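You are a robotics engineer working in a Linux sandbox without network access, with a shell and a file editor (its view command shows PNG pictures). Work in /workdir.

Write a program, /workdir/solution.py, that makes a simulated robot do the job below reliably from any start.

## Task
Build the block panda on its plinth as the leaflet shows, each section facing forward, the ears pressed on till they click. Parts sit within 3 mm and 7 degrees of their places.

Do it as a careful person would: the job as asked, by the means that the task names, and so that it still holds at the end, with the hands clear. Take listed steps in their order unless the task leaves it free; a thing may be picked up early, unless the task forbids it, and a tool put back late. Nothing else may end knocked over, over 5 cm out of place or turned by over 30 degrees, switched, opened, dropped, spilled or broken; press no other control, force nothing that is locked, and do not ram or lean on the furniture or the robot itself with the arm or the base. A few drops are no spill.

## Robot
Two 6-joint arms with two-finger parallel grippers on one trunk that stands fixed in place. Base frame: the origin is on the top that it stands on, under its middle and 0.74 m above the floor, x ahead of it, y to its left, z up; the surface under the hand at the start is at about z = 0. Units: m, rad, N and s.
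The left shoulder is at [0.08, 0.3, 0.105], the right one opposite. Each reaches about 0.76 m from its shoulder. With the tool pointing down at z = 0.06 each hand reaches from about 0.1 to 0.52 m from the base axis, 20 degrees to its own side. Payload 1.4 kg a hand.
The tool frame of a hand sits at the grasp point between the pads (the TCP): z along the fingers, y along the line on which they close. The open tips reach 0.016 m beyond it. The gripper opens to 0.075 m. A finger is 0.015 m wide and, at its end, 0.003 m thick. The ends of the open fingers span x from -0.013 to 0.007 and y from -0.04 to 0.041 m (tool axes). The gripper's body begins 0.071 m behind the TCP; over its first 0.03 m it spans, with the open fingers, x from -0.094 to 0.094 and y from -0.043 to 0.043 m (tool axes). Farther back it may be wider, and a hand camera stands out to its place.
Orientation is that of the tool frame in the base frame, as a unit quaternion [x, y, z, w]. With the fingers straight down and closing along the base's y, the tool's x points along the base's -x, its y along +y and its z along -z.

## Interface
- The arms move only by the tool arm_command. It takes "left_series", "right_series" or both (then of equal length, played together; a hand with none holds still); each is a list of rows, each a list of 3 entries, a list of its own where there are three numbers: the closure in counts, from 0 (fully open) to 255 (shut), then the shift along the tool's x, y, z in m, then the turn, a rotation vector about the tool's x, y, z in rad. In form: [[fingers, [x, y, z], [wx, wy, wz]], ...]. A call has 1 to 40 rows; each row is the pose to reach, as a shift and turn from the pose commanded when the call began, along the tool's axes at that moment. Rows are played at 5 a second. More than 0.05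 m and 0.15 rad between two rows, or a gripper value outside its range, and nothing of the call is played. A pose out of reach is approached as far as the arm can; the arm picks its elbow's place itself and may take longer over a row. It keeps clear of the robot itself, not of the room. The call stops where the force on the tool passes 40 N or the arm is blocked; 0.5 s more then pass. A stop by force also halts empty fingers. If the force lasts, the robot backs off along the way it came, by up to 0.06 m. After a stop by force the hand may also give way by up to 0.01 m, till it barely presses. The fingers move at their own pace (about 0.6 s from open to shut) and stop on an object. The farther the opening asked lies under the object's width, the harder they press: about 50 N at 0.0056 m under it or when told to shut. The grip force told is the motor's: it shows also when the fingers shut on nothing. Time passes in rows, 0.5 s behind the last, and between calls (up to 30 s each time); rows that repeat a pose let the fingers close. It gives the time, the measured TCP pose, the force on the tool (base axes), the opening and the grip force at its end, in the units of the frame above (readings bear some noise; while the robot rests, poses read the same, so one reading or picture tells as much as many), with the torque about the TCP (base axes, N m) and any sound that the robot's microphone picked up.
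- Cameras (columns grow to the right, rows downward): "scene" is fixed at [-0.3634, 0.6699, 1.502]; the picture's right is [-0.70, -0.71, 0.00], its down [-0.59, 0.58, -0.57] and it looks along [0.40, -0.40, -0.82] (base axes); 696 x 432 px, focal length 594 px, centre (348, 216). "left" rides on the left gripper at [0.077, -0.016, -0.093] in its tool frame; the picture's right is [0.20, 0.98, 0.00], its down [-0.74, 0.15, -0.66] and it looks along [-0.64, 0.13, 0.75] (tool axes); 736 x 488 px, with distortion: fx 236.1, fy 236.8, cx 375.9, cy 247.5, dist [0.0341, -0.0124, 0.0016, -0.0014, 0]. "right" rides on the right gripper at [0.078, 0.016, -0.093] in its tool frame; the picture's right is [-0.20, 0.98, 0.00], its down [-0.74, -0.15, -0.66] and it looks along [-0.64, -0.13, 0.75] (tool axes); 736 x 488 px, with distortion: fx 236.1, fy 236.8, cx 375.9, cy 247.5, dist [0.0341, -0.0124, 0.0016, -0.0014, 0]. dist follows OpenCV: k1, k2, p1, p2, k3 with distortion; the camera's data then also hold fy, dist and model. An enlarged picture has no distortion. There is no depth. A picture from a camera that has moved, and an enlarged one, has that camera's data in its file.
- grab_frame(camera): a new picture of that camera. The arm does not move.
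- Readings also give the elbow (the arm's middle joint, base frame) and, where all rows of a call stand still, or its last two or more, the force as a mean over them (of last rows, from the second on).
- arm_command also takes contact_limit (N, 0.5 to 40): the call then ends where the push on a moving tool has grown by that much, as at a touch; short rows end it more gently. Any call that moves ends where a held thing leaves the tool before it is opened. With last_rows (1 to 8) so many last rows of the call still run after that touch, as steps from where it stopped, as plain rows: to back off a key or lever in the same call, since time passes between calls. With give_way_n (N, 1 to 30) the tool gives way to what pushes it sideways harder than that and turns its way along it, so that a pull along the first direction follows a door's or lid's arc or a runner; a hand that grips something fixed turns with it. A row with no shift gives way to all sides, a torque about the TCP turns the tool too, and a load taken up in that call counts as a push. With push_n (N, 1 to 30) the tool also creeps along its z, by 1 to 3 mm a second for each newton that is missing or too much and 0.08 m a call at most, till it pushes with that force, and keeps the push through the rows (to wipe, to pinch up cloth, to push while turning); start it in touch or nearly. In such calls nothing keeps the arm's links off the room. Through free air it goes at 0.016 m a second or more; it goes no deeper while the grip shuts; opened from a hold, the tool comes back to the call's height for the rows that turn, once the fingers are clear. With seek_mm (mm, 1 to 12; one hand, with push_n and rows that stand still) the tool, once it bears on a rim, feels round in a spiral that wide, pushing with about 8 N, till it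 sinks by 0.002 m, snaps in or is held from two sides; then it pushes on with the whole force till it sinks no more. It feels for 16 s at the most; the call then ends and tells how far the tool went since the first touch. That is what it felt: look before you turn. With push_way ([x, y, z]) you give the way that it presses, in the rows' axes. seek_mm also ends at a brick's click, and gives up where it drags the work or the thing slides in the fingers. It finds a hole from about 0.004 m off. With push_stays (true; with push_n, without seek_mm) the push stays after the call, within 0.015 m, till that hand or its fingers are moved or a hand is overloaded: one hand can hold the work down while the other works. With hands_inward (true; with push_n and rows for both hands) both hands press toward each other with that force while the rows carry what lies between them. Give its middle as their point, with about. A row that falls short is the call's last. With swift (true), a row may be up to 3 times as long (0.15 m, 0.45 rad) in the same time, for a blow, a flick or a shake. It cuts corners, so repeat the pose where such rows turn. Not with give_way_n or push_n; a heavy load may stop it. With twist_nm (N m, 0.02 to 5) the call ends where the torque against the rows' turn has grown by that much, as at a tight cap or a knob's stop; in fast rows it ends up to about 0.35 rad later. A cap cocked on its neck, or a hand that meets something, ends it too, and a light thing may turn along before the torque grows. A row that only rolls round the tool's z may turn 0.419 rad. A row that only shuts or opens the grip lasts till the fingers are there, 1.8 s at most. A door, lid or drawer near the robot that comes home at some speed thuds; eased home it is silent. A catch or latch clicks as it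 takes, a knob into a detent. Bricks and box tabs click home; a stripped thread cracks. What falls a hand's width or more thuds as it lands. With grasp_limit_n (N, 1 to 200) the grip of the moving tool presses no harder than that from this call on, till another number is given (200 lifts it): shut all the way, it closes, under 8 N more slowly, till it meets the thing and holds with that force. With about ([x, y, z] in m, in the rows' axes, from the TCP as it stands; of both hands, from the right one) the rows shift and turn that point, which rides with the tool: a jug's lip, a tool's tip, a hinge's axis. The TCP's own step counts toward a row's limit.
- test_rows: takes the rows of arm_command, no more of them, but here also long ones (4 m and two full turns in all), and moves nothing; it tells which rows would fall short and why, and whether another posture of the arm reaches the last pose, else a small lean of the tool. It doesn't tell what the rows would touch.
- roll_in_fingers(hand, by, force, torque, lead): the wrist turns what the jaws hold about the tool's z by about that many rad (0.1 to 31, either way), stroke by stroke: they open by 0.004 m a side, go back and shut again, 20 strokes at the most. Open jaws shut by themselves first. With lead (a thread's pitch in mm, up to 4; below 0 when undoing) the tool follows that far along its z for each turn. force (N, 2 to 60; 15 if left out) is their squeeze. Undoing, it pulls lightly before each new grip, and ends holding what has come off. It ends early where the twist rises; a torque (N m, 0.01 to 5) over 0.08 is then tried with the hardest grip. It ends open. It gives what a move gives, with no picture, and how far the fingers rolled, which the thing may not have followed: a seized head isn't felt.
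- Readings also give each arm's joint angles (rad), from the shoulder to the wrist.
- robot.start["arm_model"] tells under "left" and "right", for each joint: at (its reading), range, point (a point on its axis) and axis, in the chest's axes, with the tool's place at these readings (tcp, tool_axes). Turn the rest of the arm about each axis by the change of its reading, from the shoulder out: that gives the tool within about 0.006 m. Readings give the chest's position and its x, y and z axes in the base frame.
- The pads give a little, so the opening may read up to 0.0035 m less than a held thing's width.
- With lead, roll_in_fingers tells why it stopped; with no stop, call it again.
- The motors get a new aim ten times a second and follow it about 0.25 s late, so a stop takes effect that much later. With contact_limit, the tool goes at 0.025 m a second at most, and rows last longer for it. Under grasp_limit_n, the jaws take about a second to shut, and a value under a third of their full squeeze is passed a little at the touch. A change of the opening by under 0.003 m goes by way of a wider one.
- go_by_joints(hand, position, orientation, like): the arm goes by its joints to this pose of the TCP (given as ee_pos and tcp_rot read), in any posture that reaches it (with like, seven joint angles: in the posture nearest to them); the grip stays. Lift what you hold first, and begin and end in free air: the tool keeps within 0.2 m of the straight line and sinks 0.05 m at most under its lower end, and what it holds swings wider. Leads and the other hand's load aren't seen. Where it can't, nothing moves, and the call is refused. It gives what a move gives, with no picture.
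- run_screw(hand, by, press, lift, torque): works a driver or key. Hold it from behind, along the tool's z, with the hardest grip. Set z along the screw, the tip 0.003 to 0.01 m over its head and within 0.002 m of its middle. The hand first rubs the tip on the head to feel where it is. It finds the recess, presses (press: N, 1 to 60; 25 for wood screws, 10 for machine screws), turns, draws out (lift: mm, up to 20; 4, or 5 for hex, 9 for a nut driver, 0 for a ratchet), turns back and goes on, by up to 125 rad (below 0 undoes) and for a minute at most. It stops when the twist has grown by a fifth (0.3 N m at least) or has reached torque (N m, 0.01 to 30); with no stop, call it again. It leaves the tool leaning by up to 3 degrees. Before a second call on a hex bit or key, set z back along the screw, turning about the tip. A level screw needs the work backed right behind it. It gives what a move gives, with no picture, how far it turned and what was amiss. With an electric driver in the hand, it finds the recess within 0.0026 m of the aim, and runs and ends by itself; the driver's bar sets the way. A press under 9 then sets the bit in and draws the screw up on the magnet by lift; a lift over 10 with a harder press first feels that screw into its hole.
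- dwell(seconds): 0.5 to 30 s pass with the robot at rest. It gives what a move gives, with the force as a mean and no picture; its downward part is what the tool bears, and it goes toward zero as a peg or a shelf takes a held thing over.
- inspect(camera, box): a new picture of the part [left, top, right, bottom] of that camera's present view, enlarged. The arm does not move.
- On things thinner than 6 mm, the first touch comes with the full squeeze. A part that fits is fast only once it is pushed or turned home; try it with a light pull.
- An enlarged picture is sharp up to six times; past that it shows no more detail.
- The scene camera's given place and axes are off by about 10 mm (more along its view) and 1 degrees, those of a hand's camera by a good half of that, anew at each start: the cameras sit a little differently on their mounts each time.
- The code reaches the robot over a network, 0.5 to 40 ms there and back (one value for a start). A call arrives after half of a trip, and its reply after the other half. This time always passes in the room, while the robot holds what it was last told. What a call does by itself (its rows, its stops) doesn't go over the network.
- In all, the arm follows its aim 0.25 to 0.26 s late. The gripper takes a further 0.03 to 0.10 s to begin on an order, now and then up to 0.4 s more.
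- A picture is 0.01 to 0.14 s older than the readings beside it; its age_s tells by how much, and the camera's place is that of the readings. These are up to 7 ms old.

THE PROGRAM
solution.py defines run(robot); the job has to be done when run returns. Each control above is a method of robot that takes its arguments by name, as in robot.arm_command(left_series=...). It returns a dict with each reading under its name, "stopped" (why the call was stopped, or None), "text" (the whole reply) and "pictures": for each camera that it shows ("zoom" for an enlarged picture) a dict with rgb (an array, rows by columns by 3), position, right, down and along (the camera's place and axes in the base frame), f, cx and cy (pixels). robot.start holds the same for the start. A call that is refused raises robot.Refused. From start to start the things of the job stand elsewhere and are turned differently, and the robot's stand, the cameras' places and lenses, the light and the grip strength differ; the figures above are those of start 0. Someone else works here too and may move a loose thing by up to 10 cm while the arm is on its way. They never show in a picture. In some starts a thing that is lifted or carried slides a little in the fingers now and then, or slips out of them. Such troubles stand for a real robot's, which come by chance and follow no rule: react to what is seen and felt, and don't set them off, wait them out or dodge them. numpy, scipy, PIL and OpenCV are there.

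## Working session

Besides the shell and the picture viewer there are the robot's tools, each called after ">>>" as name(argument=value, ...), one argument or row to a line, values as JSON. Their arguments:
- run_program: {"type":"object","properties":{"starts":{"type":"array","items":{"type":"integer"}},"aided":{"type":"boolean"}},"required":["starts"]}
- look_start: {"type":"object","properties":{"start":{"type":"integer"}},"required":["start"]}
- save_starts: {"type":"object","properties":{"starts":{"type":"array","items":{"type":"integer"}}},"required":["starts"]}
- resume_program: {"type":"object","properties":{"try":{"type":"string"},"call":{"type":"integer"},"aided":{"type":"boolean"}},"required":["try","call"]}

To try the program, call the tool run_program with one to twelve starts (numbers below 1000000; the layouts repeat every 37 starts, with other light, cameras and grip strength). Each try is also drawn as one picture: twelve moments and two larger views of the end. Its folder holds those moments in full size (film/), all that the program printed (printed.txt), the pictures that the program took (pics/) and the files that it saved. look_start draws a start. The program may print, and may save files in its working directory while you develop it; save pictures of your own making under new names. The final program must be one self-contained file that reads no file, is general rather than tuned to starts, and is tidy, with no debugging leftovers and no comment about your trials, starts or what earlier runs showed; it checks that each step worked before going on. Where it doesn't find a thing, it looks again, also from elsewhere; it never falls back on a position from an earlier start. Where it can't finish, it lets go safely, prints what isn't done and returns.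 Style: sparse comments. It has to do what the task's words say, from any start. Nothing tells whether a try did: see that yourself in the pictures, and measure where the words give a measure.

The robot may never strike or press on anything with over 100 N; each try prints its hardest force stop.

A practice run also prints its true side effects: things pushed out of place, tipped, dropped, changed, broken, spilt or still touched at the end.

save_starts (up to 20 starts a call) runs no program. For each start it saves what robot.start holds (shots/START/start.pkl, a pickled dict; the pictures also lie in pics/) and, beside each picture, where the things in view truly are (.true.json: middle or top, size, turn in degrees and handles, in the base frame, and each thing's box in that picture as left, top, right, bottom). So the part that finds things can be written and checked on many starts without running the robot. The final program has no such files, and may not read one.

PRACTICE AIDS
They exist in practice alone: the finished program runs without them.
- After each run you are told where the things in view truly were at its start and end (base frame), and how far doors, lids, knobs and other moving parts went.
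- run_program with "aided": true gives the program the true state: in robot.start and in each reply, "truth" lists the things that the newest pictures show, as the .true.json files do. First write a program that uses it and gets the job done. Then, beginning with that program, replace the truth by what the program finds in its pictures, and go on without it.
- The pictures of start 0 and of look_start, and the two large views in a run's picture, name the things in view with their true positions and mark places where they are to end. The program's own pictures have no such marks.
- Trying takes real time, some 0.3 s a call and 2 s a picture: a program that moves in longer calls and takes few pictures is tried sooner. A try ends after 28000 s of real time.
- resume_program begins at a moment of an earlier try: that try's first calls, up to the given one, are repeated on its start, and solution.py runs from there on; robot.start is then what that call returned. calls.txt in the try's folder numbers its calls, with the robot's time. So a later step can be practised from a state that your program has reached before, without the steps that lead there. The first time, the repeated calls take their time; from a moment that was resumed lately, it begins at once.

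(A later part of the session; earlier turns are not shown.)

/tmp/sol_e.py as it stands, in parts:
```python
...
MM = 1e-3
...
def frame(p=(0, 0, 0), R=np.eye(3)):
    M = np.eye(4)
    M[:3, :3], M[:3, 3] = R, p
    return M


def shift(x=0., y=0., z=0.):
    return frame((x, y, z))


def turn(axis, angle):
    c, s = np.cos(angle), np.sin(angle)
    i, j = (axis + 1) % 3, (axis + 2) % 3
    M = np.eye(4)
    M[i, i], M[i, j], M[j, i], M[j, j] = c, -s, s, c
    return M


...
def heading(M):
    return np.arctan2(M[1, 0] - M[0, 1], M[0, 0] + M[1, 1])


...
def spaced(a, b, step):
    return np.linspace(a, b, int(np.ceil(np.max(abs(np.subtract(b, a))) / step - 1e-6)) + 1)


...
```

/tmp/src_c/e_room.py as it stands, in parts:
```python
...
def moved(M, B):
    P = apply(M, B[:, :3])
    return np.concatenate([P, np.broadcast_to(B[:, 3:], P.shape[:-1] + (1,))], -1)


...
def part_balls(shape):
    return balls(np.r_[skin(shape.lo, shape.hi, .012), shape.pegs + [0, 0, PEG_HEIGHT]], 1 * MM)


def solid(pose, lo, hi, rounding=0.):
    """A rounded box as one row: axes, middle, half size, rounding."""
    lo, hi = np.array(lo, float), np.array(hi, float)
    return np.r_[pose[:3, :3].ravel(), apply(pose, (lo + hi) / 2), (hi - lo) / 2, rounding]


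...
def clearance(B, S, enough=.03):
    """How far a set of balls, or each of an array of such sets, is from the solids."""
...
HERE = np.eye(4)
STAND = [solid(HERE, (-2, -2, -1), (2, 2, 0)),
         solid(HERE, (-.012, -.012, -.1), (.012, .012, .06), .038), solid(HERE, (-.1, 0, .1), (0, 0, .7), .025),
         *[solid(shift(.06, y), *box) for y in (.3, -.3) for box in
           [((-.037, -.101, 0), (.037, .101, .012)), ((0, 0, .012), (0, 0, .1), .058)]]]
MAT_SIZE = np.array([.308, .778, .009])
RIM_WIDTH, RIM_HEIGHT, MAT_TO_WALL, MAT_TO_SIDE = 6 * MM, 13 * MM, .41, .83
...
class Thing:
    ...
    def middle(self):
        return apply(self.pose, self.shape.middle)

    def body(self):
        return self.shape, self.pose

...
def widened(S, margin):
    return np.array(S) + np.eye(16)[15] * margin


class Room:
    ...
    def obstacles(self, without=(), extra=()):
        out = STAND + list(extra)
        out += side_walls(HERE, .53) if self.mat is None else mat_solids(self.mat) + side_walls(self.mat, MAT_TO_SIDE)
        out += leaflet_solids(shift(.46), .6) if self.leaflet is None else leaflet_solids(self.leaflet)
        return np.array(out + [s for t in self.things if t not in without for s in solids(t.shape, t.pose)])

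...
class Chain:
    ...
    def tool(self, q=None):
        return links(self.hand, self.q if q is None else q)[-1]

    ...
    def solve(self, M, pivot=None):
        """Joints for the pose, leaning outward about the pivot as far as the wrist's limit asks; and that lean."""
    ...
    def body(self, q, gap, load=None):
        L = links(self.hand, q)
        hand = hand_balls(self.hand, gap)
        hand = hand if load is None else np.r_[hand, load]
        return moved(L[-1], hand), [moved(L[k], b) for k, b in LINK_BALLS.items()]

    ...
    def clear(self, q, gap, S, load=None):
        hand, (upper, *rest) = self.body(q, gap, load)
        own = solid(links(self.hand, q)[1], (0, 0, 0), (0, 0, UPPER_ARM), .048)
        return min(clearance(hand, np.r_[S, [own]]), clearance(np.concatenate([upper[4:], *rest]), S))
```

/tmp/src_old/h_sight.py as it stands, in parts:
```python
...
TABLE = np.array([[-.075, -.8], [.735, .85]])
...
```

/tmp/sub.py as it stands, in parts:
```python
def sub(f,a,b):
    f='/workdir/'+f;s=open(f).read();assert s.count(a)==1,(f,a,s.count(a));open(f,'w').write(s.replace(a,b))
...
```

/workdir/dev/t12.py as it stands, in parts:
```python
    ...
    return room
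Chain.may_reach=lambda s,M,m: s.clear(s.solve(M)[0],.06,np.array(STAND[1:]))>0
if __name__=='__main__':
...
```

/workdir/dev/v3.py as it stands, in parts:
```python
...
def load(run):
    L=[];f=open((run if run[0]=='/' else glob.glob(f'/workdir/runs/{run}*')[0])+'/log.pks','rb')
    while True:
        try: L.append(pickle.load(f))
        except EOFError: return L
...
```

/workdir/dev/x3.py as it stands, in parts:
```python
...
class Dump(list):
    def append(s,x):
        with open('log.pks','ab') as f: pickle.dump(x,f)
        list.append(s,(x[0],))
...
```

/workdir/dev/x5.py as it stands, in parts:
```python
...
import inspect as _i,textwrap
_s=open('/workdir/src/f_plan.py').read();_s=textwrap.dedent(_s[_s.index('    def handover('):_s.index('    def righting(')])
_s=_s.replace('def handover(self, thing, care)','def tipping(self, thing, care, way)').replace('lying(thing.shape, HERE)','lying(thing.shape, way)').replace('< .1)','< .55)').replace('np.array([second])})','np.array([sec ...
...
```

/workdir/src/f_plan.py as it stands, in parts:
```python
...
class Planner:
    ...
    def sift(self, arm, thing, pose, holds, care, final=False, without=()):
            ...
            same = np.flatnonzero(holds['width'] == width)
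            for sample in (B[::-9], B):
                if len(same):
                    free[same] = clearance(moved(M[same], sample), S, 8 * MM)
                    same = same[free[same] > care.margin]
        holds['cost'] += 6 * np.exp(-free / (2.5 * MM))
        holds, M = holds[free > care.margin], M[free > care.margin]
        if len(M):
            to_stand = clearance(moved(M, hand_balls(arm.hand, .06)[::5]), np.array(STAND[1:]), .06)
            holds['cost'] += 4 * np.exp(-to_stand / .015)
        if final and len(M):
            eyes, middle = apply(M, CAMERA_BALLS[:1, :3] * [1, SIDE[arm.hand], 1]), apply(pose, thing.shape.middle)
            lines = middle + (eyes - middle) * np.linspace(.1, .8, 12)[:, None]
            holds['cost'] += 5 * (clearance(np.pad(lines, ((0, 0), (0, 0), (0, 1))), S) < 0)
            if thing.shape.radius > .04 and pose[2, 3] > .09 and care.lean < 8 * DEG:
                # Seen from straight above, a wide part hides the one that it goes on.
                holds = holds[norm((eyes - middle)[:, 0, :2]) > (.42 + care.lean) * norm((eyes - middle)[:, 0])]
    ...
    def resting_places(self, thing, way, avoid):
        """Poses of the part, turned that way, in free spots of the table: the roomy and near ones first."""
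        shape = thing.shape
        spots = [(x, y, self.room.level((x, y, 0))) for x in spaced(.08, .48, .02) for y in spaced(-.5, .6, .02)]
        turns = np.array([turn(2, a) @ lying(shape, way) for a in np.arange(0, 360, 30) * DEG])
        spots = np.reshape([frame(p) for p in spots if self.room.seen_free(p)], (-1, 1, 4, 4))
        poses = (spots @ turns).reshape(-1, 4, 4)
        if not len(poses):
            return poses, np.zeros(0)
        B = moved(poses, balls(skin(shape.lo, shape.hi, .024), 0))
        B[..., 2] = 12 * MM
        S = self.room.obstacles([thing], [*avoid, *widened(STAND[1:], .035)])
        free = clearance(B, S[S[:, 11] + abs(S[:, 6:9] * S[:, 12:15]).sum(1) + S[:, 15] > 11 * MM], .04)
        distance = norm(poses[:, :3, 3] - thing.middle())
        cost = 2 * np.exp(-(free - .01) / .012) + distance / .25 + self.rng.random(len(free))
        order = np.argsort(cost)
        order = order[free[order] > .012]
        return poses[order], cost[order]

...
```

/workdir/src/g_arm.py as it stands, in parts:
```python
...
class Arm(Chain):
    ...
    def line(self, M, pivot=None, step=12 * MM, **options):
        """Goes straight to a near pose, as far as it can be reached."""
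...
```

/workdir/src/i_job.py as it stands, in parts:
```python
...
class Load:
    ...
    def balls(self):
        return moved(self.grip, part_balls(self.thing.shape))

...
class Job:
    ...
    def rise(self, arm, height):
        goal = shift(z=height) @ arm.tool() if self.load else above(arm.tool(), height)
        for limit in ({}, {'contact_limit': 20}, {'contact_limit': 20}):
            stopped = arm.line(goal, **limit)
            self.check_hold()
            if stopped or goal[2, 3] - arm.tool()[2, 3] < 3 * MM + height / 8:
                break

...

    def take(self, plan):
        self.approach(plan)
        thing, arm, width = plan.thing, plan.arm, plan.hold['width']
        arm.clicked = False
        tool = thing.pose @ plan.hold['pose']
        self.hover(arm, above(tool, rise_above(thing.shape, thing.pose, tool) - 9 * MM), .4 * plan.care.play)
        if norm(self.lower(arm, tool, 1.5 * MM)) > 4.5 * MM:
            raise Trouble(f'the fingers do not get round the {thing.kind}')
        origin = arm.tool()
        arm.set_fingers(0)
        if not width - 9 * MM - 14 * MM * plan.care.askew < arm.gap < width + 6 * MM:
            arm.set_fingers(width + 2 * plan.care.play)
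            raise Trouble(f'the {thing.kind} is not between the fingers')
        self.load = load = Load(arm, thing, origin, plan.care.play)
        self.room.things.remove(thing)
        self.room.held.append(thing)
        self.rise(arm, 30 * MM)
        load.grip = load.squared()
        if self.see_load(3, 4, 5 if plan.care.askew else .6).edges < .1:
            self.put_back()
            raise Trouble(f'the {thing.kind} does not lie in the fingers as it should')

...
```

```bash
cd /workdir && cat dev/x3.py | head -70; cat dev/env.py; cat dev/sub.py; sed -n 140,330p src/h_sight.py
```

```text
_run=run
exec(open('/workdir/dev/x2.py').read().split("def ru"+"n(")[0])
class Dump(list):
    def append(s,x):
        with open('log.pks','ab') as f: pickle.dump(x,f)
        list.append(s,(x[0],))
LOG=Dump()
def pack(v): return (cv2.imencode('.jpg',np.clip(v.rgb,0,255).astype(np.uint8),[1,98,cv2.IMWRITE_JPEG_SAMPLING_FACTOR,cv2.IMWRITE_JPEG_SAMPLING_FACTOR_444])[1],v.K,v.pose.copy(),cv2.imencode('.png',np.uint8(v.valid>.5))[1])
class Counted:
    def __init__(s,r): s.r=r;s.n=0;s.start=r.start;s.Refused=r.Refused
    def __getattr__(s,k):
        def f(**a): s.n+=1;return getattr(s.r,k)(**a)
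        return f
def on_play(r,dt,arm,path,**o):
    R=arm.reply;say('  play',arm.hand[0],len(path),{k:np.round(v,1).tolist() for k,v in o.items()} or '','err',fmt(offset(arm.tool(path[-1]),arm.tool())).round(1),'F',np.round(R[arm.hand+'_ft_force']),'gap %.1f'%(arm.gap/MM),'STOP '+r[:70] if r else '',{k:v for k,v in R.items() if k not in KEYS and 'so far' not in k and 'allow' not in k and 'mean f' not in k and 'stopped' not in k} or '')
wrap(Arm,'play',on_play)
wrap(Job,'see_stack',lambda r,dt,job,arm,thing,n,first=False: say(' see %.1fs'%dt,thing.kind,fmt(offset(HERE,inv(r[1])@r[0])).round(1),'own',fmt(offset(job.room.place(n),r[1]))[[0,1,2,5]].round(1)))
_refit=refit
def refit(view,rigid,others,starts,*a):
    p=rigid.pose;t=time.time();r=_refit(view,rigid,others,starts,*a)
    LOG.append(('refit',pack(view),[(kind_of(s),M) for s,M in rigid.placed()+others],len(rigid.bodies),p,rigid.pose,rigid.belief));say('  refit %d %.1fs'%(len(LOG)-1,time.time()-t),kind_of(rigid.bodies[0][0]),np.round(r[:3],2),fmt(offset(p,rigid.pose)).round(1))
    return r
wrap(Planner,'next_move',lambda p,dt,*a: say('PLAN %.1fs'%dt,p and (p.thing.kind,p.arm.hand,p.final,CARES.index(p.care),round(p.hold['width']/MM),'tilt',round(tilt_of(p.thing.pose@p.hold['pose'])/DEG),round(tilt_of(p.goal@p.hold['pose'])/DEG))))
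wrap(Job,'take',lambda r,dt,job,p: say(' grip',fmt(offset(inv(p.hold['pose']),job.load.grip))))
wrap(Sight,'admit',lambda r,dt,s,arm,g,lead: say('ADMIT',g.kind,r.middle().round(3),round(min(lead,1e6)),'' if r.upright() else 'TIPPED'))
NT=[]
Trouble.__init__=lambda s,m: (Exception.__init__(s,m),say('TROUBLE',m),NT.append(m))[0]
def save(job):
    r=job.room;st=dict(call=ROBOT.n,things=[(t.kind,t.pose,t.step,t.lead,t.looks) for t in r.things],room=(r.mat,r.leaflet,r.floor),arms=[(a.offsets,a.mount,a.gains,a.counts,a.K,a.size) for a in job.arms],wanted=job.sight.wanted)
    pickle.dump(st,open('state%d.pkl'%ROBOT.n,'wb'));say('STATE call',ROBOT.n,'built',len(r.built()),'t',round(job.arms[0].reply['time']),round(job.arms[1].reply['time']))
def restore(S):
    st=pickle.load(open(RESUME,'rb'));r=S.room
    for k,p,s,l,n in st['things']:
        t=Thing(k,p);t.step,t.lead,t.looks=s,l,n;r.things.append(t)
        if k=='plinth': r.plinth=t
    r.mat,r.leaflet,r.floor=st['room'];S.wanted=st['wanted'];S.learning=False;ROBOT.n=st['call']
    for a,x in zip(S.arms,st['arms']): a.offsets,a.mount,a.gains,a.counts,a.K,a.size=x;a.take_in(a.reply)
_adv=Job.advance
def advance(job,n):
    save(job)
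    if n>LAST or len(NT)>30: raise KeyError('last')
    return _adv(job,n)
Job.advance=advance
if RESUME: Sight.survey=restore
else: wrap(Sight,'survey',lambda r,dt,S: (compare(S.room),print('survey views',sum(l[0]=='frame' for l in LOG),'real %.0f'%dt)))
def run(robot):
    global KEYS,ROBOT
    open('detail.txt','w');open('log.pks','w');t0=time.time();KEYS=set(robot.start)|{'stopped'};ROBOT=Counted(robot)
    if RESUME:
        d=pickle.load(open('/workdir/shots/0/start.pkl','rb'));ROBOT.start=dict(robot.start,pictures=d['pictures'])
    try: _run(ROBOT)
    except Exception: traceback.print_exc(limit=-4,file=sys.stdout)
    print('real %.0f'%(time.time()-t0),'calls',ROBOT.n)
    T='truth' in robot.start and robot.grab_frame(camera='scene').get('truth')
    if T: pickle.dump(T,open('end.pkl','wb'));print(judge(T))
def judge(T):
    T=[true_pose(t) for t in T if t['name'] in NAMES];P=next(M for k,M in T if k=='plinth');got={0:P};out=[]
    for n,s in enumerate(STEPS[1:],1):
        C=[M@W for k,M in T if k==s.kind for W in [HERE]+[HALF_TURN]*(k in SYMMETRIC)]
        if not C or s.base not in got: out.append(s.kind+' ?');continue
        M=got[n]=min(C,key=lambda M:apart(P@s.place,M));a=offset(P@s.place,M);b=offset(got[s.base]@inv(STEPS[s.base].place)@s.place,M)
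        out.append('%s %.1f/%.0f (%.1f/%.0f)'%(s.kind[:3],norm(a[:3])/MM,abs(a[5])/DEG,norm(b[:3])/MM,abs(b[5])/DEG))
    return ' '.join(out)
wrap(Arm,'may_reach',lambda r,dt,arm,*a: dt>.05 and say('  reach',arm.hand[0],r))
_rec=Job.recover
def recover(job,t):
    if not isinstance(t,Trouble): NT.append(t);traceback.print_exception(t,limit=-3,file=sys.stdout)
    if len(NT)>30: raise KeyError('last')
    return _rec(job,t)
Job.recover=recover
import glob,sys,pickle,os,time,json
os.environ["OPENBLAS_NUM_THREADS"]="1"
for _f in sorted(glob.glob('/workdir/src/*.py')): exec(compile(open(_f).read(),_f,'exec'),globals())
np.set_printoptions(precision=4,suppress=True,linewidth=170)
NAMES={'weighted plinth':'plinth','hip section':'hip','belly section':'belly','panda arm':'arm','panda leg':'leg','panda foot':'foot','shoulder section':'shoulder','panda scarf':'scarf','snout section':'snout','eye section':'eyes','head top':'head','panda ear':'ear'}
def true_pose(t):
    k=NAMES[t['name']];s=SHAPES[k];M=frame(t['centre'])@turn(2,t['yaw']*DEG)
    hz=(s.lo[2]+s.hi[2]+(PEG_HEIGHT if len(s.pegs) else 0))/2
    return k,M@shift(-s.middle[0],-s.middle[1],-hz)
def pic_view(c):
    K=np.array([[c['f'],0,c['cx']],[0,c.get('fy',c['f']),c['cy']],[0,0,1]]);rgb=c['rgb']
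    if 'dist' in c: rgb=cv2.undistort(rgb,K,np.array(c['dist']))
    return View(rgb,K,frame(c['position'],Rotation.from_matrix(np.c_[c['right'],c['down'],c['along']]).as_matrix()))
def overlay(view,bodies,fine=True,gam=.7,col=(255,0,255),mode='body'):
    d=Drawing(view,bodies,fine);g=d.group[d.face]
    if mode=='body': g=(d.body[d.face]+1)*64+d.colour[g]*2+(d.kind[g]==0)*(g>0)
    g=g.astype(np.uint16);e=cv2.dilate(g,np.ones((2,2)))!=cv2.erode(g,np.ones((2,2)))
    o=((view.rgb/255.)**gam*255).astype(np.uint8);o[e]=o[e]*.35+np.array(col)*.65;return o
def sheet(ims,n=4,path='/workdir/m.png',size=None):
    if size: ims=[cv2.resize(i,size,interpolation=cv2.INTER_AREA) for i in ims]
    ims=ims+[ims[0]*0]*(-len(ims)%n)
    cv2.imwrite(path,np.vstack([np.hstack(ims[i:i+n]) for i in range(0,len(ims),n)])[...,::-1])
def label(im,s,y=18):
    im=np.ascontiguousarray(im);cv2.putText(im,s,(4,y),0,.55,(0,0,0),3);cv2.putText(im,s,(4,y),0,.55,(255,255,0),1);return im
def fmt(d): return np.r_[d[:3]/MM,d[3:]/DEG].round(2)
def sub(f,a,b):
    f='/workdir/'+f;s=open(f).read();assert s.count(a)==1,(f,a,s.count(a));open(f,'w').write(s.replace(a,b))
def between(f,a,b,new):
    f='/workdir/'+f;s=open(f).read();i=s.index(a);j=s.index(b,i+1) if b else len(s);open(f,'w').write(s[:i]+new+s[j:])
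            eye = (arm.tool(q) @ arm.mount)[:3, 3]
            lines = [balls(p + np.outer(np.linspace(.2, 1, 20), eye - p), 0) for p in points]
            return (self.in_zone(arm.tool(q)[:3, 3]) and all(clearance(B, S) > .004 for B in lines)
                    and arm.clear(q, WIDEST, np.r_[S, arm.other.outline(arm.other.rest)]) > .025)

        ranked = (option[1:] for option in sorted(options, key=lambda o: -o[0]) if free(*option[1:]))
        for arm, q in itertools.islice(ranked, 3):
            with contextlib.suppress(Trouble):
                arm.open_to(WIDEST)
                self.travel(arm, q)
                return arm
        return None

    def look_at(self, points, facing=None, arms=None, open_view=True):
        """Brings a camera to where it sees all these points, if need be from before or behind along that axis."""
        def worth(arm, Q):
            quality, back = self.quality(arm, Q, points)
            square = 1 if facing is None else np.minimum(abs(back[:, 0] @ facing), .65) ** 2
            return quality.min(1) * square * self.planner.rng.uniform(.8, 1, len(Q))
        return self.visit(points[:1], worth, arms, points[:open_view])

    def picture(self, arm, points=None):
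        """A picture with all but the open table masked."""
        view = arm.hide_hand(arm.shoot(points))
        S = STAND[1:] + arm.other.outline() + arm.outline()[:2]
        if self.room.leaflet is not None:
            S += leaflet_solids(self.room.leaflet)
        view.valid *= ~view.cover(widened(S, 2 * MM)) & self.in_zone(view.on_level(view.pixels(), 0))
        return view

    def neighbours(self, view, without=()):
        """The known bodies that may show in the view."""
        def shows(t):
            distance = norm(t.middle() - view.pose[:3, 3])
            reach = 1.5 * (t.shape.radius + PEG_HEIGHT) * view.K[0, 0] / distance
            return (abs(view.project(t.middle()) - np.divide(view.size, 2)) < np.divide(view.size, 2) + reach).all()
        return [t.body() for t in self.room.things if t not in without and shows(t)]

    def level_of(self, thing):
        """How high an upright thing's base should be, and the doubt about that in mm."""
        if self.room.mat is None or thing is self.room.plinth:
            return MAT_SIZE[2] - thing.shape.lo[2], 3 if self.room.mat is None else .7
        levels = [self.room.level(p) for p in apply(thing.pose, corners(thing.shape.lo - .008, thing.shape.hi + .008))]
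        return np.mean(levels) - thing.shape.lo[2], .7 if np.ptp(levels) == 0 else 6

    def learn(self, arm, thing, rigid, camera):
        thing.pose = rigid.pose
        if self.learning:
            self.sightings.append(sighting(arm, thing, rigid, camera))

    def settle(self, view=None, arm=None):
        if self.learning:
            self.sightings = [s for s in self.sightings if s.thing in self.room.things]
            calibrate(self.arms, self.sightings, self.level_of)
        if view:
            view.pose = arm.camera()

    def blobs(self, view):
        """Patches of the parts' colours that nothing known explains: point, radius, colour, and if they show whole."""
        p = classify(smooth(view.rgb, .7))
        ground = view.on_level(view.pixels(), .015)
        size = norm(ground - view.pose[:3, 3]) / view.K[0, 0]
        d = Drawing(view, self.neighbours(view), False)
        drawn = ~np.isin(d.colour[d.group], (OTHER,) if self.learning else (OTHER, BROWN))[d.face]
        free = (view.valid > .9) & (depth_in(~drawn) * size > 4 * MM) & (size < 2.2 * MM)
        inside = depth_in(np.pad(view.valid > .9, 1))[1:-1, 1:-1] * size > 8 * MM
        out = []
        for colour in KINDS_OF:
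            evidence = p[..., colour] + p[..., GREY] / 2 * (colour <= BLACK)
            depth = depth_in((smooth(evidence, 1.5) > .5) & free) * size
            count, label = cv2.connectedComponents(np.uint8(depth > 3.5 * MM))
            for k in (label == n for n in range(1, count)):
                if depth[k].max() > 7 * MM:
                    points = ground[k]
                    centre = points[np.argmin(norm(points - points.mean(0)) - depth[k])]
                    out.append((centre, norm(points - centre).max() + 4 * MM, colour, inside[k].mean() > .9, k.sum()))
        return [b[:4] for b in sorted(out, key=lambda b: -b[4])]

    def identify(self, arm, point, radius, kinds, without=(), belief=spread([15, 15, 5], [2, 2, 15])):
        """Enlarges the spot and tells what lies there, with its lead over the next best guess."""
        radius = min(radius, max(SHAPES[k].radius for k in kinds)) + .03
        view = self.picture(arm, around(point, radius)).facing(point, radius, PIXEL * max(1, radius / .1))
        others, level = self.neighbours(view, without), self.room.level(point)
        found = guesses(view, point, radius / 2, kinds, lambda shape: [HERE], level, others, belief)
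        further = [(lambda shape: rests(shape)[1:], 1 if 'foot' in kinds else .36, 10)]
        further += [(lambda shape: LEANING, .27, 10)] + [(lambda shape: SLANTED, .25, 20)] * (not self.learning)
        for ways, enough, tilt in further * ('plinth' not in kinds):
            if not found or found[0].match.edges < enough:
                belief = spread([15, 15, 6], [tilt, tilt, 15])
                found += guesses(view, point, radius / 2, kinds, ways, level, others, belief)
                found.sort(key=lambda g: -g.score)
        if not found or found[0].match.colour < .8:
            return None, 0
        align(view, [found[0].rigid], others, FINE)
        return found[0], min([found[0].score - g.score for g in found if not alike(g, found[0])], default=np.inf)

    def find_plinth(self, arm, view):
        """Finds the plinth with little trust in the arm's own geometry."""
        for point in [b[0] for b in self.blobs(view) if b[2] == BROWN and b[1] > .04][:3]:
            best, lead = self.identify(arm, point, 1, ['plinth'], belief=spread(30, [6, 6, 15]))
            if not best or best.match.edges < .12 or best.rigid.pose[2, 2] < .9:
                continue
            if best.match.seen > .5 and lead > 500:
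                self.learn(arm, self.room.plinth, best.rigid, arm.camera())
                calibrate(self.arms, self.sightings, self.level_of)
                return True
            if not self.sightings and best.match.edges > .2:
                # A glimpse of it tells where to look next.
                self.room.plinth.pose = shift(*best.rigid.pose[:2, 3], self.room.plinth.pose[2, 3])
                break
        return False

    def get_bearings(self):
        """Finds the cameras' mounts, the plinth, the arms' zero offsets, the mat and the leaflet."""
        room = self.room
        room.plinth = Thing('plinth', shift(.35, .05, .025))
        room.plinth.step = 0
        for arm in self.arms:
            arm.choose_rest(room)
        for arm in self.arms:
            tips, found = [], 0
            for n in range(16):
                if n > 3 and n % 2 and not self.sightings:
                    room.plinth.pose = shift(.35, self.planner.rng.uniform(-.2, .3), .025)
                spot = room.plinth.middle() + self.planner.rng.uniform(-.03, .03, 3) * [1, 6, 0] * (n > 3 and not found)
                if found >= 3 or not self.look_at(np.r_[[spot], spot + AROUND * [.06, .06, 0]], arms=[arm]):
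                    continue
                if len(tips) < 3:
                    tips.append(arm.shoot(apply(arm.tool(), corners((-.03, -.055, -.03), (.02, .055, .03)))))
                    if len(tips) == 3:
                        arm.find_mount(tips)
                view = self.overview(arm)
                arm.gains = arm.gains * colour_cast(view)
                found += self.find_plinth(arm, view)
            if not found:
                raise Trouble('the plinth is not to be seen')
        room.things.append(room.plinth)
        self.find_furniture()

    def overview(self, arm):
        view = self.picture(arm)
        if self.learning:
            self.frames.append((arm, arm.reading, view))
        return view

    def find_furniture(self):
        """Fits the mat and the leaflet to the pictures taken so far."""
        for arm, reading, view in self.frames:
            view.pose = arm.camera(reading)
        views = [view.scaled(.5) for *_, view in self.frames]
        edge = skin([*-MAT_SIZE[:2] / 2, 0], [*MAT_SIZE[:2] / 2, .02], .02)
        out = np.sign(edge) * np.isclose(abs(edge), MAT_SIZE / 2) * [1, 1, 0]
        edge, out = edge[out.any(1)] * [1, 1, 0] + [0, 0, MAT_SIZE[2]], out[out.any(1)]
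        mat = self.room.plinth.middle() * [1, 1, 0]
        for reach, band in ((.12, .03), (.02, .008)):
            steps = spaced(-reach, reach, reach / 8)
            poses = np.array([frame(mat + [x, y, 0]) for x in steps for y in steps])
            self.room.mat = outline_fit(views, poses, np.concatenate([edge - out * band * k for k in (.2, .6, 1)]),
                                        np.concatenate([edge + out * band * k for k in (.2, .6, 1)]),
                                        lambda p: p[..., MAT] - p[..., WOOD] - p[..., BROWN])
            mat = self.room.mat[:3, 3]
        w = LEAFLET_WIDTH / 2
        face = [[0, s * y, z] for s in (1, -1) for y in spaced(w - .055, w + .055, .01) for z in (.02, .05, .08)]
        face += [[0, y, z] for y in spaced(.01 - w, w - .01, .02) for z in (.008, .02)]
        face = apply(turn(1, LEAFLET_LEAN), face)
        floor = [[x, y, 0] for y in spaced(-w, w, .02) for x in (-.008, -.02)]
        poses = np.array([frame(mat + [x, y, 0]) for x in spaced(.165, .24, .005) for y in spaced(-.15, .15, .005)])
        inside = abs(face[:, 1]) < w
        self.room.leaflet = outline_fit(views, poses, face[inside], np.r_[face[~inside], floor],
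                                        lambda p: .5 - p[..., MAT] - p[..., WOOD])
        for arm in self.arms:
            arm.choose_rest(self.room)

    def note_floor(self, arm, view):
        """Marks where the ground shows bare, and what need not be looked at again."""
        p = classify(smooth(view.rgb, .7))
        drawn = Drawing(view, self.neighbours(view), False).face > 0
        bare = (p[..., MAT] + p[..., WOOD] > .5) * view.valid
        points = GRID + [0, 0, MAT_SIZE[2] / 2]
        near = norm(points - view.pose[:3, 3]) < .4
        u, v = np.moveaxis(np.clip(view.project(points) + 1.5, 0, np.add(view.size, 1)).astype(int), -1, 0)
        self.room.floor += np.pad(bare, 1)[v, u] * near
        seen = (np.pad(bare + drawn * .3, 1)[v, u] * near)[2::4, 2::4].ravel()
        self.wanted *= (1 - .9 * seen.clip(0, 1)) * (1 - .4 * self.quality(arm, [arm.q], CELLS)[0][0])

    def recheck(self, arm, view):
        """Fits the loose things that should show in a whole picture, and forgets those that are gone."""
        for thing in list(self.room.things if self.learning else self.room.loose()):
            u, v = view.project(thing.middle()).astype(int)
            distance = norm(thing.middle() - view.pose[:3, 3])
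            if not (0 <= u < view.size[0] and 0 <= v < view.size[1] and view.valid[v, u] and distance < .36):
```

```bash
cd /workdir && cp -r src /tmp/src_e && python - <<'E'
exec(open('/workdir/dev/sub.py').read())
sub('src/e_room.py','''STAND = [solid(HERE, (-2, -2, -1), (2, 2, 0)),
         solid(HERE, (-.012, -.012, -.1), (.012, .012, .06), .038), solid(HERE, (-.1, 0, .1), (0, 0, .7), .025),
         *[solid(shift(.06, y), *box) for y in (.3, -.3) for box in
           [((-.037, -.101, 0), (.037, .101, .012)), ((0, 0, .012), (0, 0, .1), .058)]]]
''','''TABLE = solid(HERE, (-2, -2, -1), (2, 2, 0))
STAND = [solid(HERE, (-.012, -.012, -.1), (.012, .012, .06), .038), solid(HERE, (-.1, 0, .1), (0, 0, .7), .025),
         *[solid(shift(.06, y), *box) for y in (.3, -.3) for box in
           [((-.037, -.101, 0), (.037, .101, .012)), ((0, 0, .012), (0, 0, .1), .058)]]]
# The hands also keep out of a box over each base plate, and held parts off the lines from the chest to the shoulders.
KEEP_OUT = np.array(STAND + [solid(shift(.06, y), (-.037, -.101, 0), (.037, .101, .057)) for y in (.3, -.3)])
YOKE = np.array([solid(turn(2, np.arctan2(y, .08)), (0, 0, .105), (.31, 0, .105), .04) for y in (.3, -.3)])
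''')
sub('src/e_room.py','out = STAND + list(extra)','out = [TABLE, *KEEP_OUT, *extra]')
sub('src/e_room.py','''        return min(clearance(hand, np.r_[S, [own]]), clearance(np.concatenate([upper[4:], *rest]), S))''','''        free = min(clearance(hand, np.r_[S, [own]]), clearance(np.concatenate([upper[4:], *rest]), S))
        return free if load is None else min(free, clearance(hand[-len(load):], YOKE))''')
sub('src/f_plan.py','np.array(STAND[1:]), .06)','KEEP_OUT, .06)')
sub('src/f_plan.py','*widened(STAND[1:], .035)]','*widened(KEEP_OUT, .035)]')
sub('src/g_arm.py','np.array(STAND[1:]))','KEEP_OUT)')
sub('src/h_sight.py','S = STAND[1:] +','S = STAND +')
sub('src/i_job.py','''        self.room.held.append(thing)
        self.rise(arm, 30 * MM)
''','''        self.room.held.append(thing)
        self.draw_out(load)
        self.rise(arm, 30 * MM)
''')
sub('src/i_job.py','''    def take(self, plan):
''','''    def draw_out(self, load):
        """Takes a part that lies close to the trunk forward, just off the ground, till it can be lifted."""
        arm, B, S = load.arm, load.balls(), self.room.obstacles()
        column = np.concatenate([moved(shift(z=z) @ arm.tool(), B) for z in (.02, .04, .06)])
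        if clearance(column, YOKE) > 0:
            return
        start = shift(z=9 * MM) @ arm.tool()
        for r, angle in itertools.product(spaced(.01, .06, .01), (0, -.4, .4, -.8, .8, -1.2, 1.2)):
            way = r * np.array([np.cos(angle), np.sin(angle), 0])
            path = (arm.solve(frame(way * share) @ start)[0] for share in (1, .7, .4))
            if clearance(moved(frame(way), column), YOKE) > 0 and all(
                    q is not None and clearance(arm.body(q, arm.gap, B)[0], S) > 1.5 * MM for q in path):
                self.rise(arm, 9 * MM)
                arm.line(frame(way) @ arm.tool(), contact_limit=20)
                break

    def take(self, plan):
''')
E
grep -n "STAND\[" src/*.py dev/x*.py dev/f4.py dev/t12.py; python - <<'E'
exec(open('/workdir/dev/env.py').read())
st=pickle.load(open('/workdir/runs/034_start116/state231.pkl','rb'))
for k,p,s,l,n in st['things']:
    t=Thing(k,p)
    if t.middle()[0]<.15:
        print(k,t.middle(),np.degrees(heading(p)),t.shape.lo,t.shape.hi,[round(float(clearance(moved(shift(z=z)@p,part_balls(t.shape)),YOKE,.2))+.04,4) for z in (0,.009,.02,.03,.05)])
E
```

```text
dev/x4.py:8:    S=np.array(STAND[1:]+a.other.outline())
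dev/x4.py:15:        if a.slack(q)<.05 or not -.04<clear(q)<-.005 or clearance(a.body(q,.045)[0],np.array(STAND[:1]))<-.015: continue
dev/t12.py:14:Chain.may_reach=lambda s,M,m: s.clear(s.solve(M)[0],.06,np.array(STAND[1:]))>0
ear [ 0.1314 -0.1265  0.0123] 144.74464739909712 [-0.016 -0.012  0.   ] [0.016 0.012 0.024] [0.1091, 0.1027, 0.0954, 0.0895, 0.08]
arm [0.1024 0.1769 0.0278] -100.77629007859548 [-0.012 -0.024  0.   ] [0.012 0.024 0.054] [0.0568, 0.0492, 0.0406, 0.034, 0.0275]
```

```bash
cd /workdir && sed -i 's/(.31, 0, .105), .04) for y/(.31, 0, .105), .047) for y/' src/e_room.py && sed -i 's/np.array(STAND\[1:\])/KEEP_OUT/' dev/t12.py && awk 'length>120' src/*.py; echo "LAST=4;RESUME='/workdir/runs/034_start116/state231.pkl';exec(open('/workdir/dev/env.py').read());exec(open('/workdir/dev/x3.py').read())" > solution.py
```

```text
(no output)
```

>>> resume_program(
  try="034_start116",
  call=231,
)

```text
start 116: the program ran to its end; ended at 446 s after 83 calls; force stops 0; side effects: none; picture: runs/038_start116/film.png
truly, at the start (base frame, m): weighted plinth middle [0.365, -0.095, 0.022], turned -90.0 degrees; hip section middle [0.392, 0.109, 0.026], turned 77.0 degrees; belly section middle [0.231, -0.115, 0.029], turned -48.0 degrees; panda arm middle [0.095, 0.18, 0.027], turned -98.0 degrees; panda leg middle [0.315, 0.051, 0.023], turned 59.0 degrees; panda arm middle [0.471, -0.24, 0.036], turned -90.0 degrees; panda leg middle [0.402, -0.253, 0.023], turned -52.0 degrees; panda foot middle [0.596, -0.33, 0.012], turned -4.0 degrees; shoulder section middle [0.453, 0.195, 0.026], turned -90.0 degrees; panda scarf middle [0.264, -0.258, 0.023], turned 102.0 degrees; snout section middle [0.281, 0.198, 0.026],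 turned -110.0 degrees; eye section middle [0.466, -0.37, 0.026], turned 94.0 degrees; head top middle [0.27, -0.418, 0.023], turned -5.0 degrees; panda ear middle [0.526, 0.255, 0.012], turned -114.0 degrees; panda ear middle [0.133, -0.122, 0.012], turned -33.0 degrees; green project board middle [0.345, -0.095, 0.007], turned -90.0 degrees
truly, at the end (base frame, m): weighted plinth middle [0.365, -0.095, 0.022], turned -90.0 degrees; hip section middle [0.402, -0.094, 0.042], turned 90.0 degrees; belly section middle [0.398, -0.095, 0.069], turned -90.0 degrees; panda arm middle [0.393, -0.15, 0.052], turned -90.0 degrees; panda leg middle [0.315, 0.051, 0.023], turned 59.0 degrees; panda foot middle [0.584, 0.205, 0.012], turned -121.0 degrees; panda arm middle [0.393, -0.041, 0.052], turned -90.0 degrees; panda leg middle [0.402, -0.253, 0.023], turned -52.0 degrees; shoulder section middle [0.453, 0.195, 0.026], turned -90.0 degrees; panda scarf middle [0.264, -0.258, 0.023], turned 102.0 degrees; snout section middle [0.281, 0.198, 0.026], turned -110.0 degrees; eye section middle [0.466, -0.37, 0.026], turned 95.0 degrees; head top middle [0.27, -0.418, 0.023], turned -5.0 degrees; panda ear middle [0.526, 0.255, 0.012], turned -114.0 degrees; panda ear middle [0.133, -0.122, 0.012], turned -33.0 degrees; green project board middle [0.345, -0.095, 0.007], turned -90.0 degrees
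Step 4: the fingers do not get round the arm.
Step 4: the fingers do not get round the arm.
Traceback (most recent call last):
  File "<string>", line 51, in run
  File "/workdir/src/i_job.py", line 527, in run
    job.build()
    ~~~~~~~~~^^
  File "/workdir/src/i_job.py", line 463, in build
    self.advance(n)
    ~~~~~~~~~~~~^^^
  File "<string>", line 41, in advance
KeyError: 'last'
real 124 calls 314
```

```bash
cd /workdir && grep -v "reach [lr]" runs/038_start116/detail.txt | cut -c1-270 | head -90; cp dev/launch.py /tmp/l.py; cat dev/launch.py
```

```text
STATE call 231 built 4 t 377 377
PLAN 0.8s ('arm', 'right', True, 0, 32, 'tilt', 36, 35)
  play l 10  err [-0.8 -0.5  1.4 -0.2  0.1 -0.1] F [-2.  0. -2.] gap 75.0  
travel 3.1s left [0.44 0.3  0.26] [-0.8 -0.5  1.4 -0.2  0.1 -0.1]
  play r 18  err [ 0.4 -1.2 -0.3 -0.2 -0.1  0.1] F [-0. -0.  1.] gap 41.4  
travel 7.3s right [0.11 0.16 0.08] [ 0.4 -1.2 -0.3 -0.2 -0.1  0.1]
  refit 1 0.3s arm [1.04 0.95 0.5 ] [-0.9  3.3  3.8  0.4  0.6  0.9]
  play r 2 {'contact_limit': 20} err [ 1.1 -0.1 -0.6  0.1 -0.1 -0.4] F [-0.  0.  1.] gap 41.4  
  play r 6 {'contact_limit': 12} err [ 1.3 -0.1 13.7  0.2 -0.2 -0.2] F [-0. -1.  0.] gap 41.4 STOP out of reach {'right hand out of reach, approached as far as the arm can': "row 4 (row 4: the arm would meet the robot's body; short by 0.006 m and 0.0 rad)"}
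  play r 4 {'contact_limit': 19} err [ 1.3 -0.1 13.7  0.2 -0.2 -0.2] F [0. 0. 1.] gap 41.4 STOP out of reach {'right hand out of reach, approached as far as the arm can': "row 1 (row 1: the arm would meet the robot's body; short by 0.005 m and 0.0 rad)"}
TROUBLE the fingers do not get round the arm
  play r 4  err [-0.5  0.4 -1.7 -0.1  0.   0.2] F [-0. -1. -1.] gap 41.4  
  play r 17  err [ 1.   0.6 -0.4 -0.1  0.   0.1] F [ 0.  0. -2.] gap 75.0  
travel 4.4s right [ 0.36 -0.18  0.14] [ 1.   0.6 -0.4 -0.1  0.   0.1]
  refit 2 0.9s plinth [0.97 0.99 0.33] [ 2.7 -0.3 -0.9  0.2  0.1  0. ]
STATE call 243 built 4 t 393 393
PLAN 3.4s ('arm', 'right', True, 0, 32, 'tilt', 54, 54)
  play r 18  err [ 1.2  0.8  0.6  0.2  0.5 -0.3] F [-1.  2.  0.] gap 41.0  
travel 4.1s right [0.11 0.17 0.09] [ 1.2  0.8  0.6  0.2  0.5 -0.3]
  refit 5 0.3s arm [1.03 0.96 0.42] [ 0.5  1.4  0.7 -0.3  0.2 -0. ]
  play r 2 {'contact_limit': 20} err [-0.5 -0.7  0.9  0.4 -0.2  0.1] F [ 0. -0.  1.] gap 41.0  
  play r 5 {'contact_limit': 12} err [-0.3 -1.4  8.1 -0.2 -0.2  0.1] F [-0.  0.  1.] gap 41.0 STOP out of reach {'right hand out of reach, approached as far as the arm can': "row 3 (row 3: the arm would meet the robot's body; short by 0.003 m and 0.0 rad)"}
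  play r 3 {'contact_limit': 19} err [-0.3 -1.4  8.1 -0.2 -0.2  0.1] F [ 0. -1.  2.] gap 41.0 STOP out of reach {'right hand out of reach, approached as far as the arm can': "row 1 (row 1: the arm would meet the robot's body; short by 0.005 m and 0.0 rad)"}
TROUBLE the fingers do not get round the arm
  play r 4  err [-1.2  1.  -0.9  0.1 -0.   0.1] F [ 0.  1. -2.] gap 41.0  
  play r 18  err [ 1.6 -0.2  1.9 -0.2  0.1  0.2] F [1. 1. 0.] gap 75.0  
travel 4.0s right [ 0.34 -0.13  0.14] [ 1.6 -0.2  1.9 -0.2  0.1  0.2]
  refit 6 0.7s plinth [0.95 0.99 0.29] [ 0.  -0.1  0.5  0.1 -0.5 -0.7]
STATE call 262 built 4 t 409 409
PLAN 8.8s ('arm', 'right', True, 0, 32, 'tilt', 42, 42)
  play r 19  err [ 0.5  2.2  0.5 -0.  -0.  -0.4] F [-1. -3.  0.] gap 41.0  
travel 3.9s right [0.11 0.17 0.09] [ 0.5  2.2  0.5 -0.  -0.  -0.4]
  refit 9 0.3s arm [1.04 0.96 0.5 ] [-0.1 -0.7 -0.   0.4 -0.3 -0. ]
  play r 2 {'contact_limit': 20} err [ 0.9  0.5 -0.4 -0.2  0.1 -0. ] F [-0.  2.  1.] gap 41.0  
  play r 5 {'contact_limit': 12} err [-0.1 -1.6  1.6 -0.   0.   0.1] F [1. 0. 1.] gap 41.0  
  play r 2 {'contact_limit': 12} err [-0.1 -1.6  1.6 -0.   0.   0.1] F [ 0. -0.  2.] gap 41.0  
  play r 2 {'contact_limit': 12} err [-0.1 -1.6  1.6 -0.   0.   0.1] F [ 1. -0.  1.] gap 41.0  
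  play r 3  err [-0.1  1.5  0.4  0.6 -0.2 -0. ] F [ 0. -1.  1.] gap 31.0  
  play r 2  err [-0.2 -1.9 -3.7 -0.6  0.1  0. ] F [-1. -0. -2.] gap 31.0  
  play r 4 {'contact_limit': 20} err [-1.4  0.7  1.  -0.   0.2 -0. ] F [-1.  2. -0.] gap 31.0  
  play r 4  err [ 1.7  0.3 -0.2  0.2 -0.  -0.1] F [-1.  0. -2.] gap 31.0  
  refit 10 0.3s arm [0.97 0.95 0.44] [ 0.5 -0.6 -0.3 -1.3  0.2  0.8]
 grip [ 0.44 -0.57  2.08 -0.46  1.28 -0.61]
  play r 31  err [ 1.4  1.5  1.6  0.3 -0.5  0.3] F [-0.  0.  0.] gap 31.0  
travel 11.8s right [ 0.4  -0.19  0.11] [ 1.4  1.5  1.6  0.3 -0.5  0.3]
  refit 11 0.9s plinth [0.84 0.88 0.45] [-1.4  3.4  0.2  0.   0.6  0.7]
  refit 12 0.5s arm [0.98 0.98 0.47] [ 0.1  0.2 -0.2 -0.   0.  -0. ]
 see 3.2s arm [11.5  3.  25.4  1.   0.3 -0.4] own [-0.1  0.1 -0.1 -0. ]
  play r 3 {'contact_limit': 20} err [ 0.2 -0.8 -0.1 -0.1 -0.1 -0.4] F [0. 0. 0.] gap 31.0  
  refit 13 0.7s plinth [0.84 0.85 0.42] [ 0.3 -0.5 -0.4  0.1 -0.1 -0.2]
  refit 14 0.6s arm [0.98 0.97 0.46] [-0. -0.  0. -0. -0. -0.]
 see 2.9s arm [ 0.2  0.1 13.6 -0.  -0.2 -0.2] own [-0.  0.  0. -0.]
  play r 7 {'contact_limit': 12} err [-1.3  1.5  2.4  0.2  0.2  0.2] F [-2. -3.  7.] gap 31.0  
  refit 15 0.7s plinth [0.81 0.88 0.48] [-0.6  0.8 -1.  -0.1  0.2  0.2]
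  refit 16 0.6s arm [0.98 0.96 0.5 ] [-0.2 -0.6  0.2  0.3 -0.1 -0.1]
 see 3.0s arm [-0.6 -1.   0.6  0.1  0.3 -0.1] own [-0.1  0.1 -0.1  0. ]
  play r 3  err [-0.9  0.6 -2.6 -0.   0.4  0. ] F [-0.  0.  1.] gap 41.0  
  play r 4  err [ 0.9 -0.5 -0.7 -0.   0.  -0. ] F [ 2.  0. -0.] gap 41.0  
  refit 17 0.6s plinth [0.83 0.86 0.41] [ 1.  -1.   1.6 -0.  -0.2 -0.3]
  refit 18 0.9s arm [1.03 0.95 0.5 ] [-0.4 -1.8  2.9  0.6 -0.7 -0.8]
 see 3.1s arm [ 1.1 -1.3  1.5  0.5  0.7 -0.5] own [-0.1  0.2 -0.2 -0. ]
STATE call 314 built 5 t 446 446
LAST=15;RESUME=None;exec(open('/workdir/dev/env.py').read());exec(open('/workdir/dev/x3.py').read())
```

```bash
cd /workdir && echo "LAST=0;RESUME=None;exec(open('/workdir/dev/env.py').read());exec(open('/workdir/dev/x3.py').read())" > solution.py
```

```text
(no output)
```

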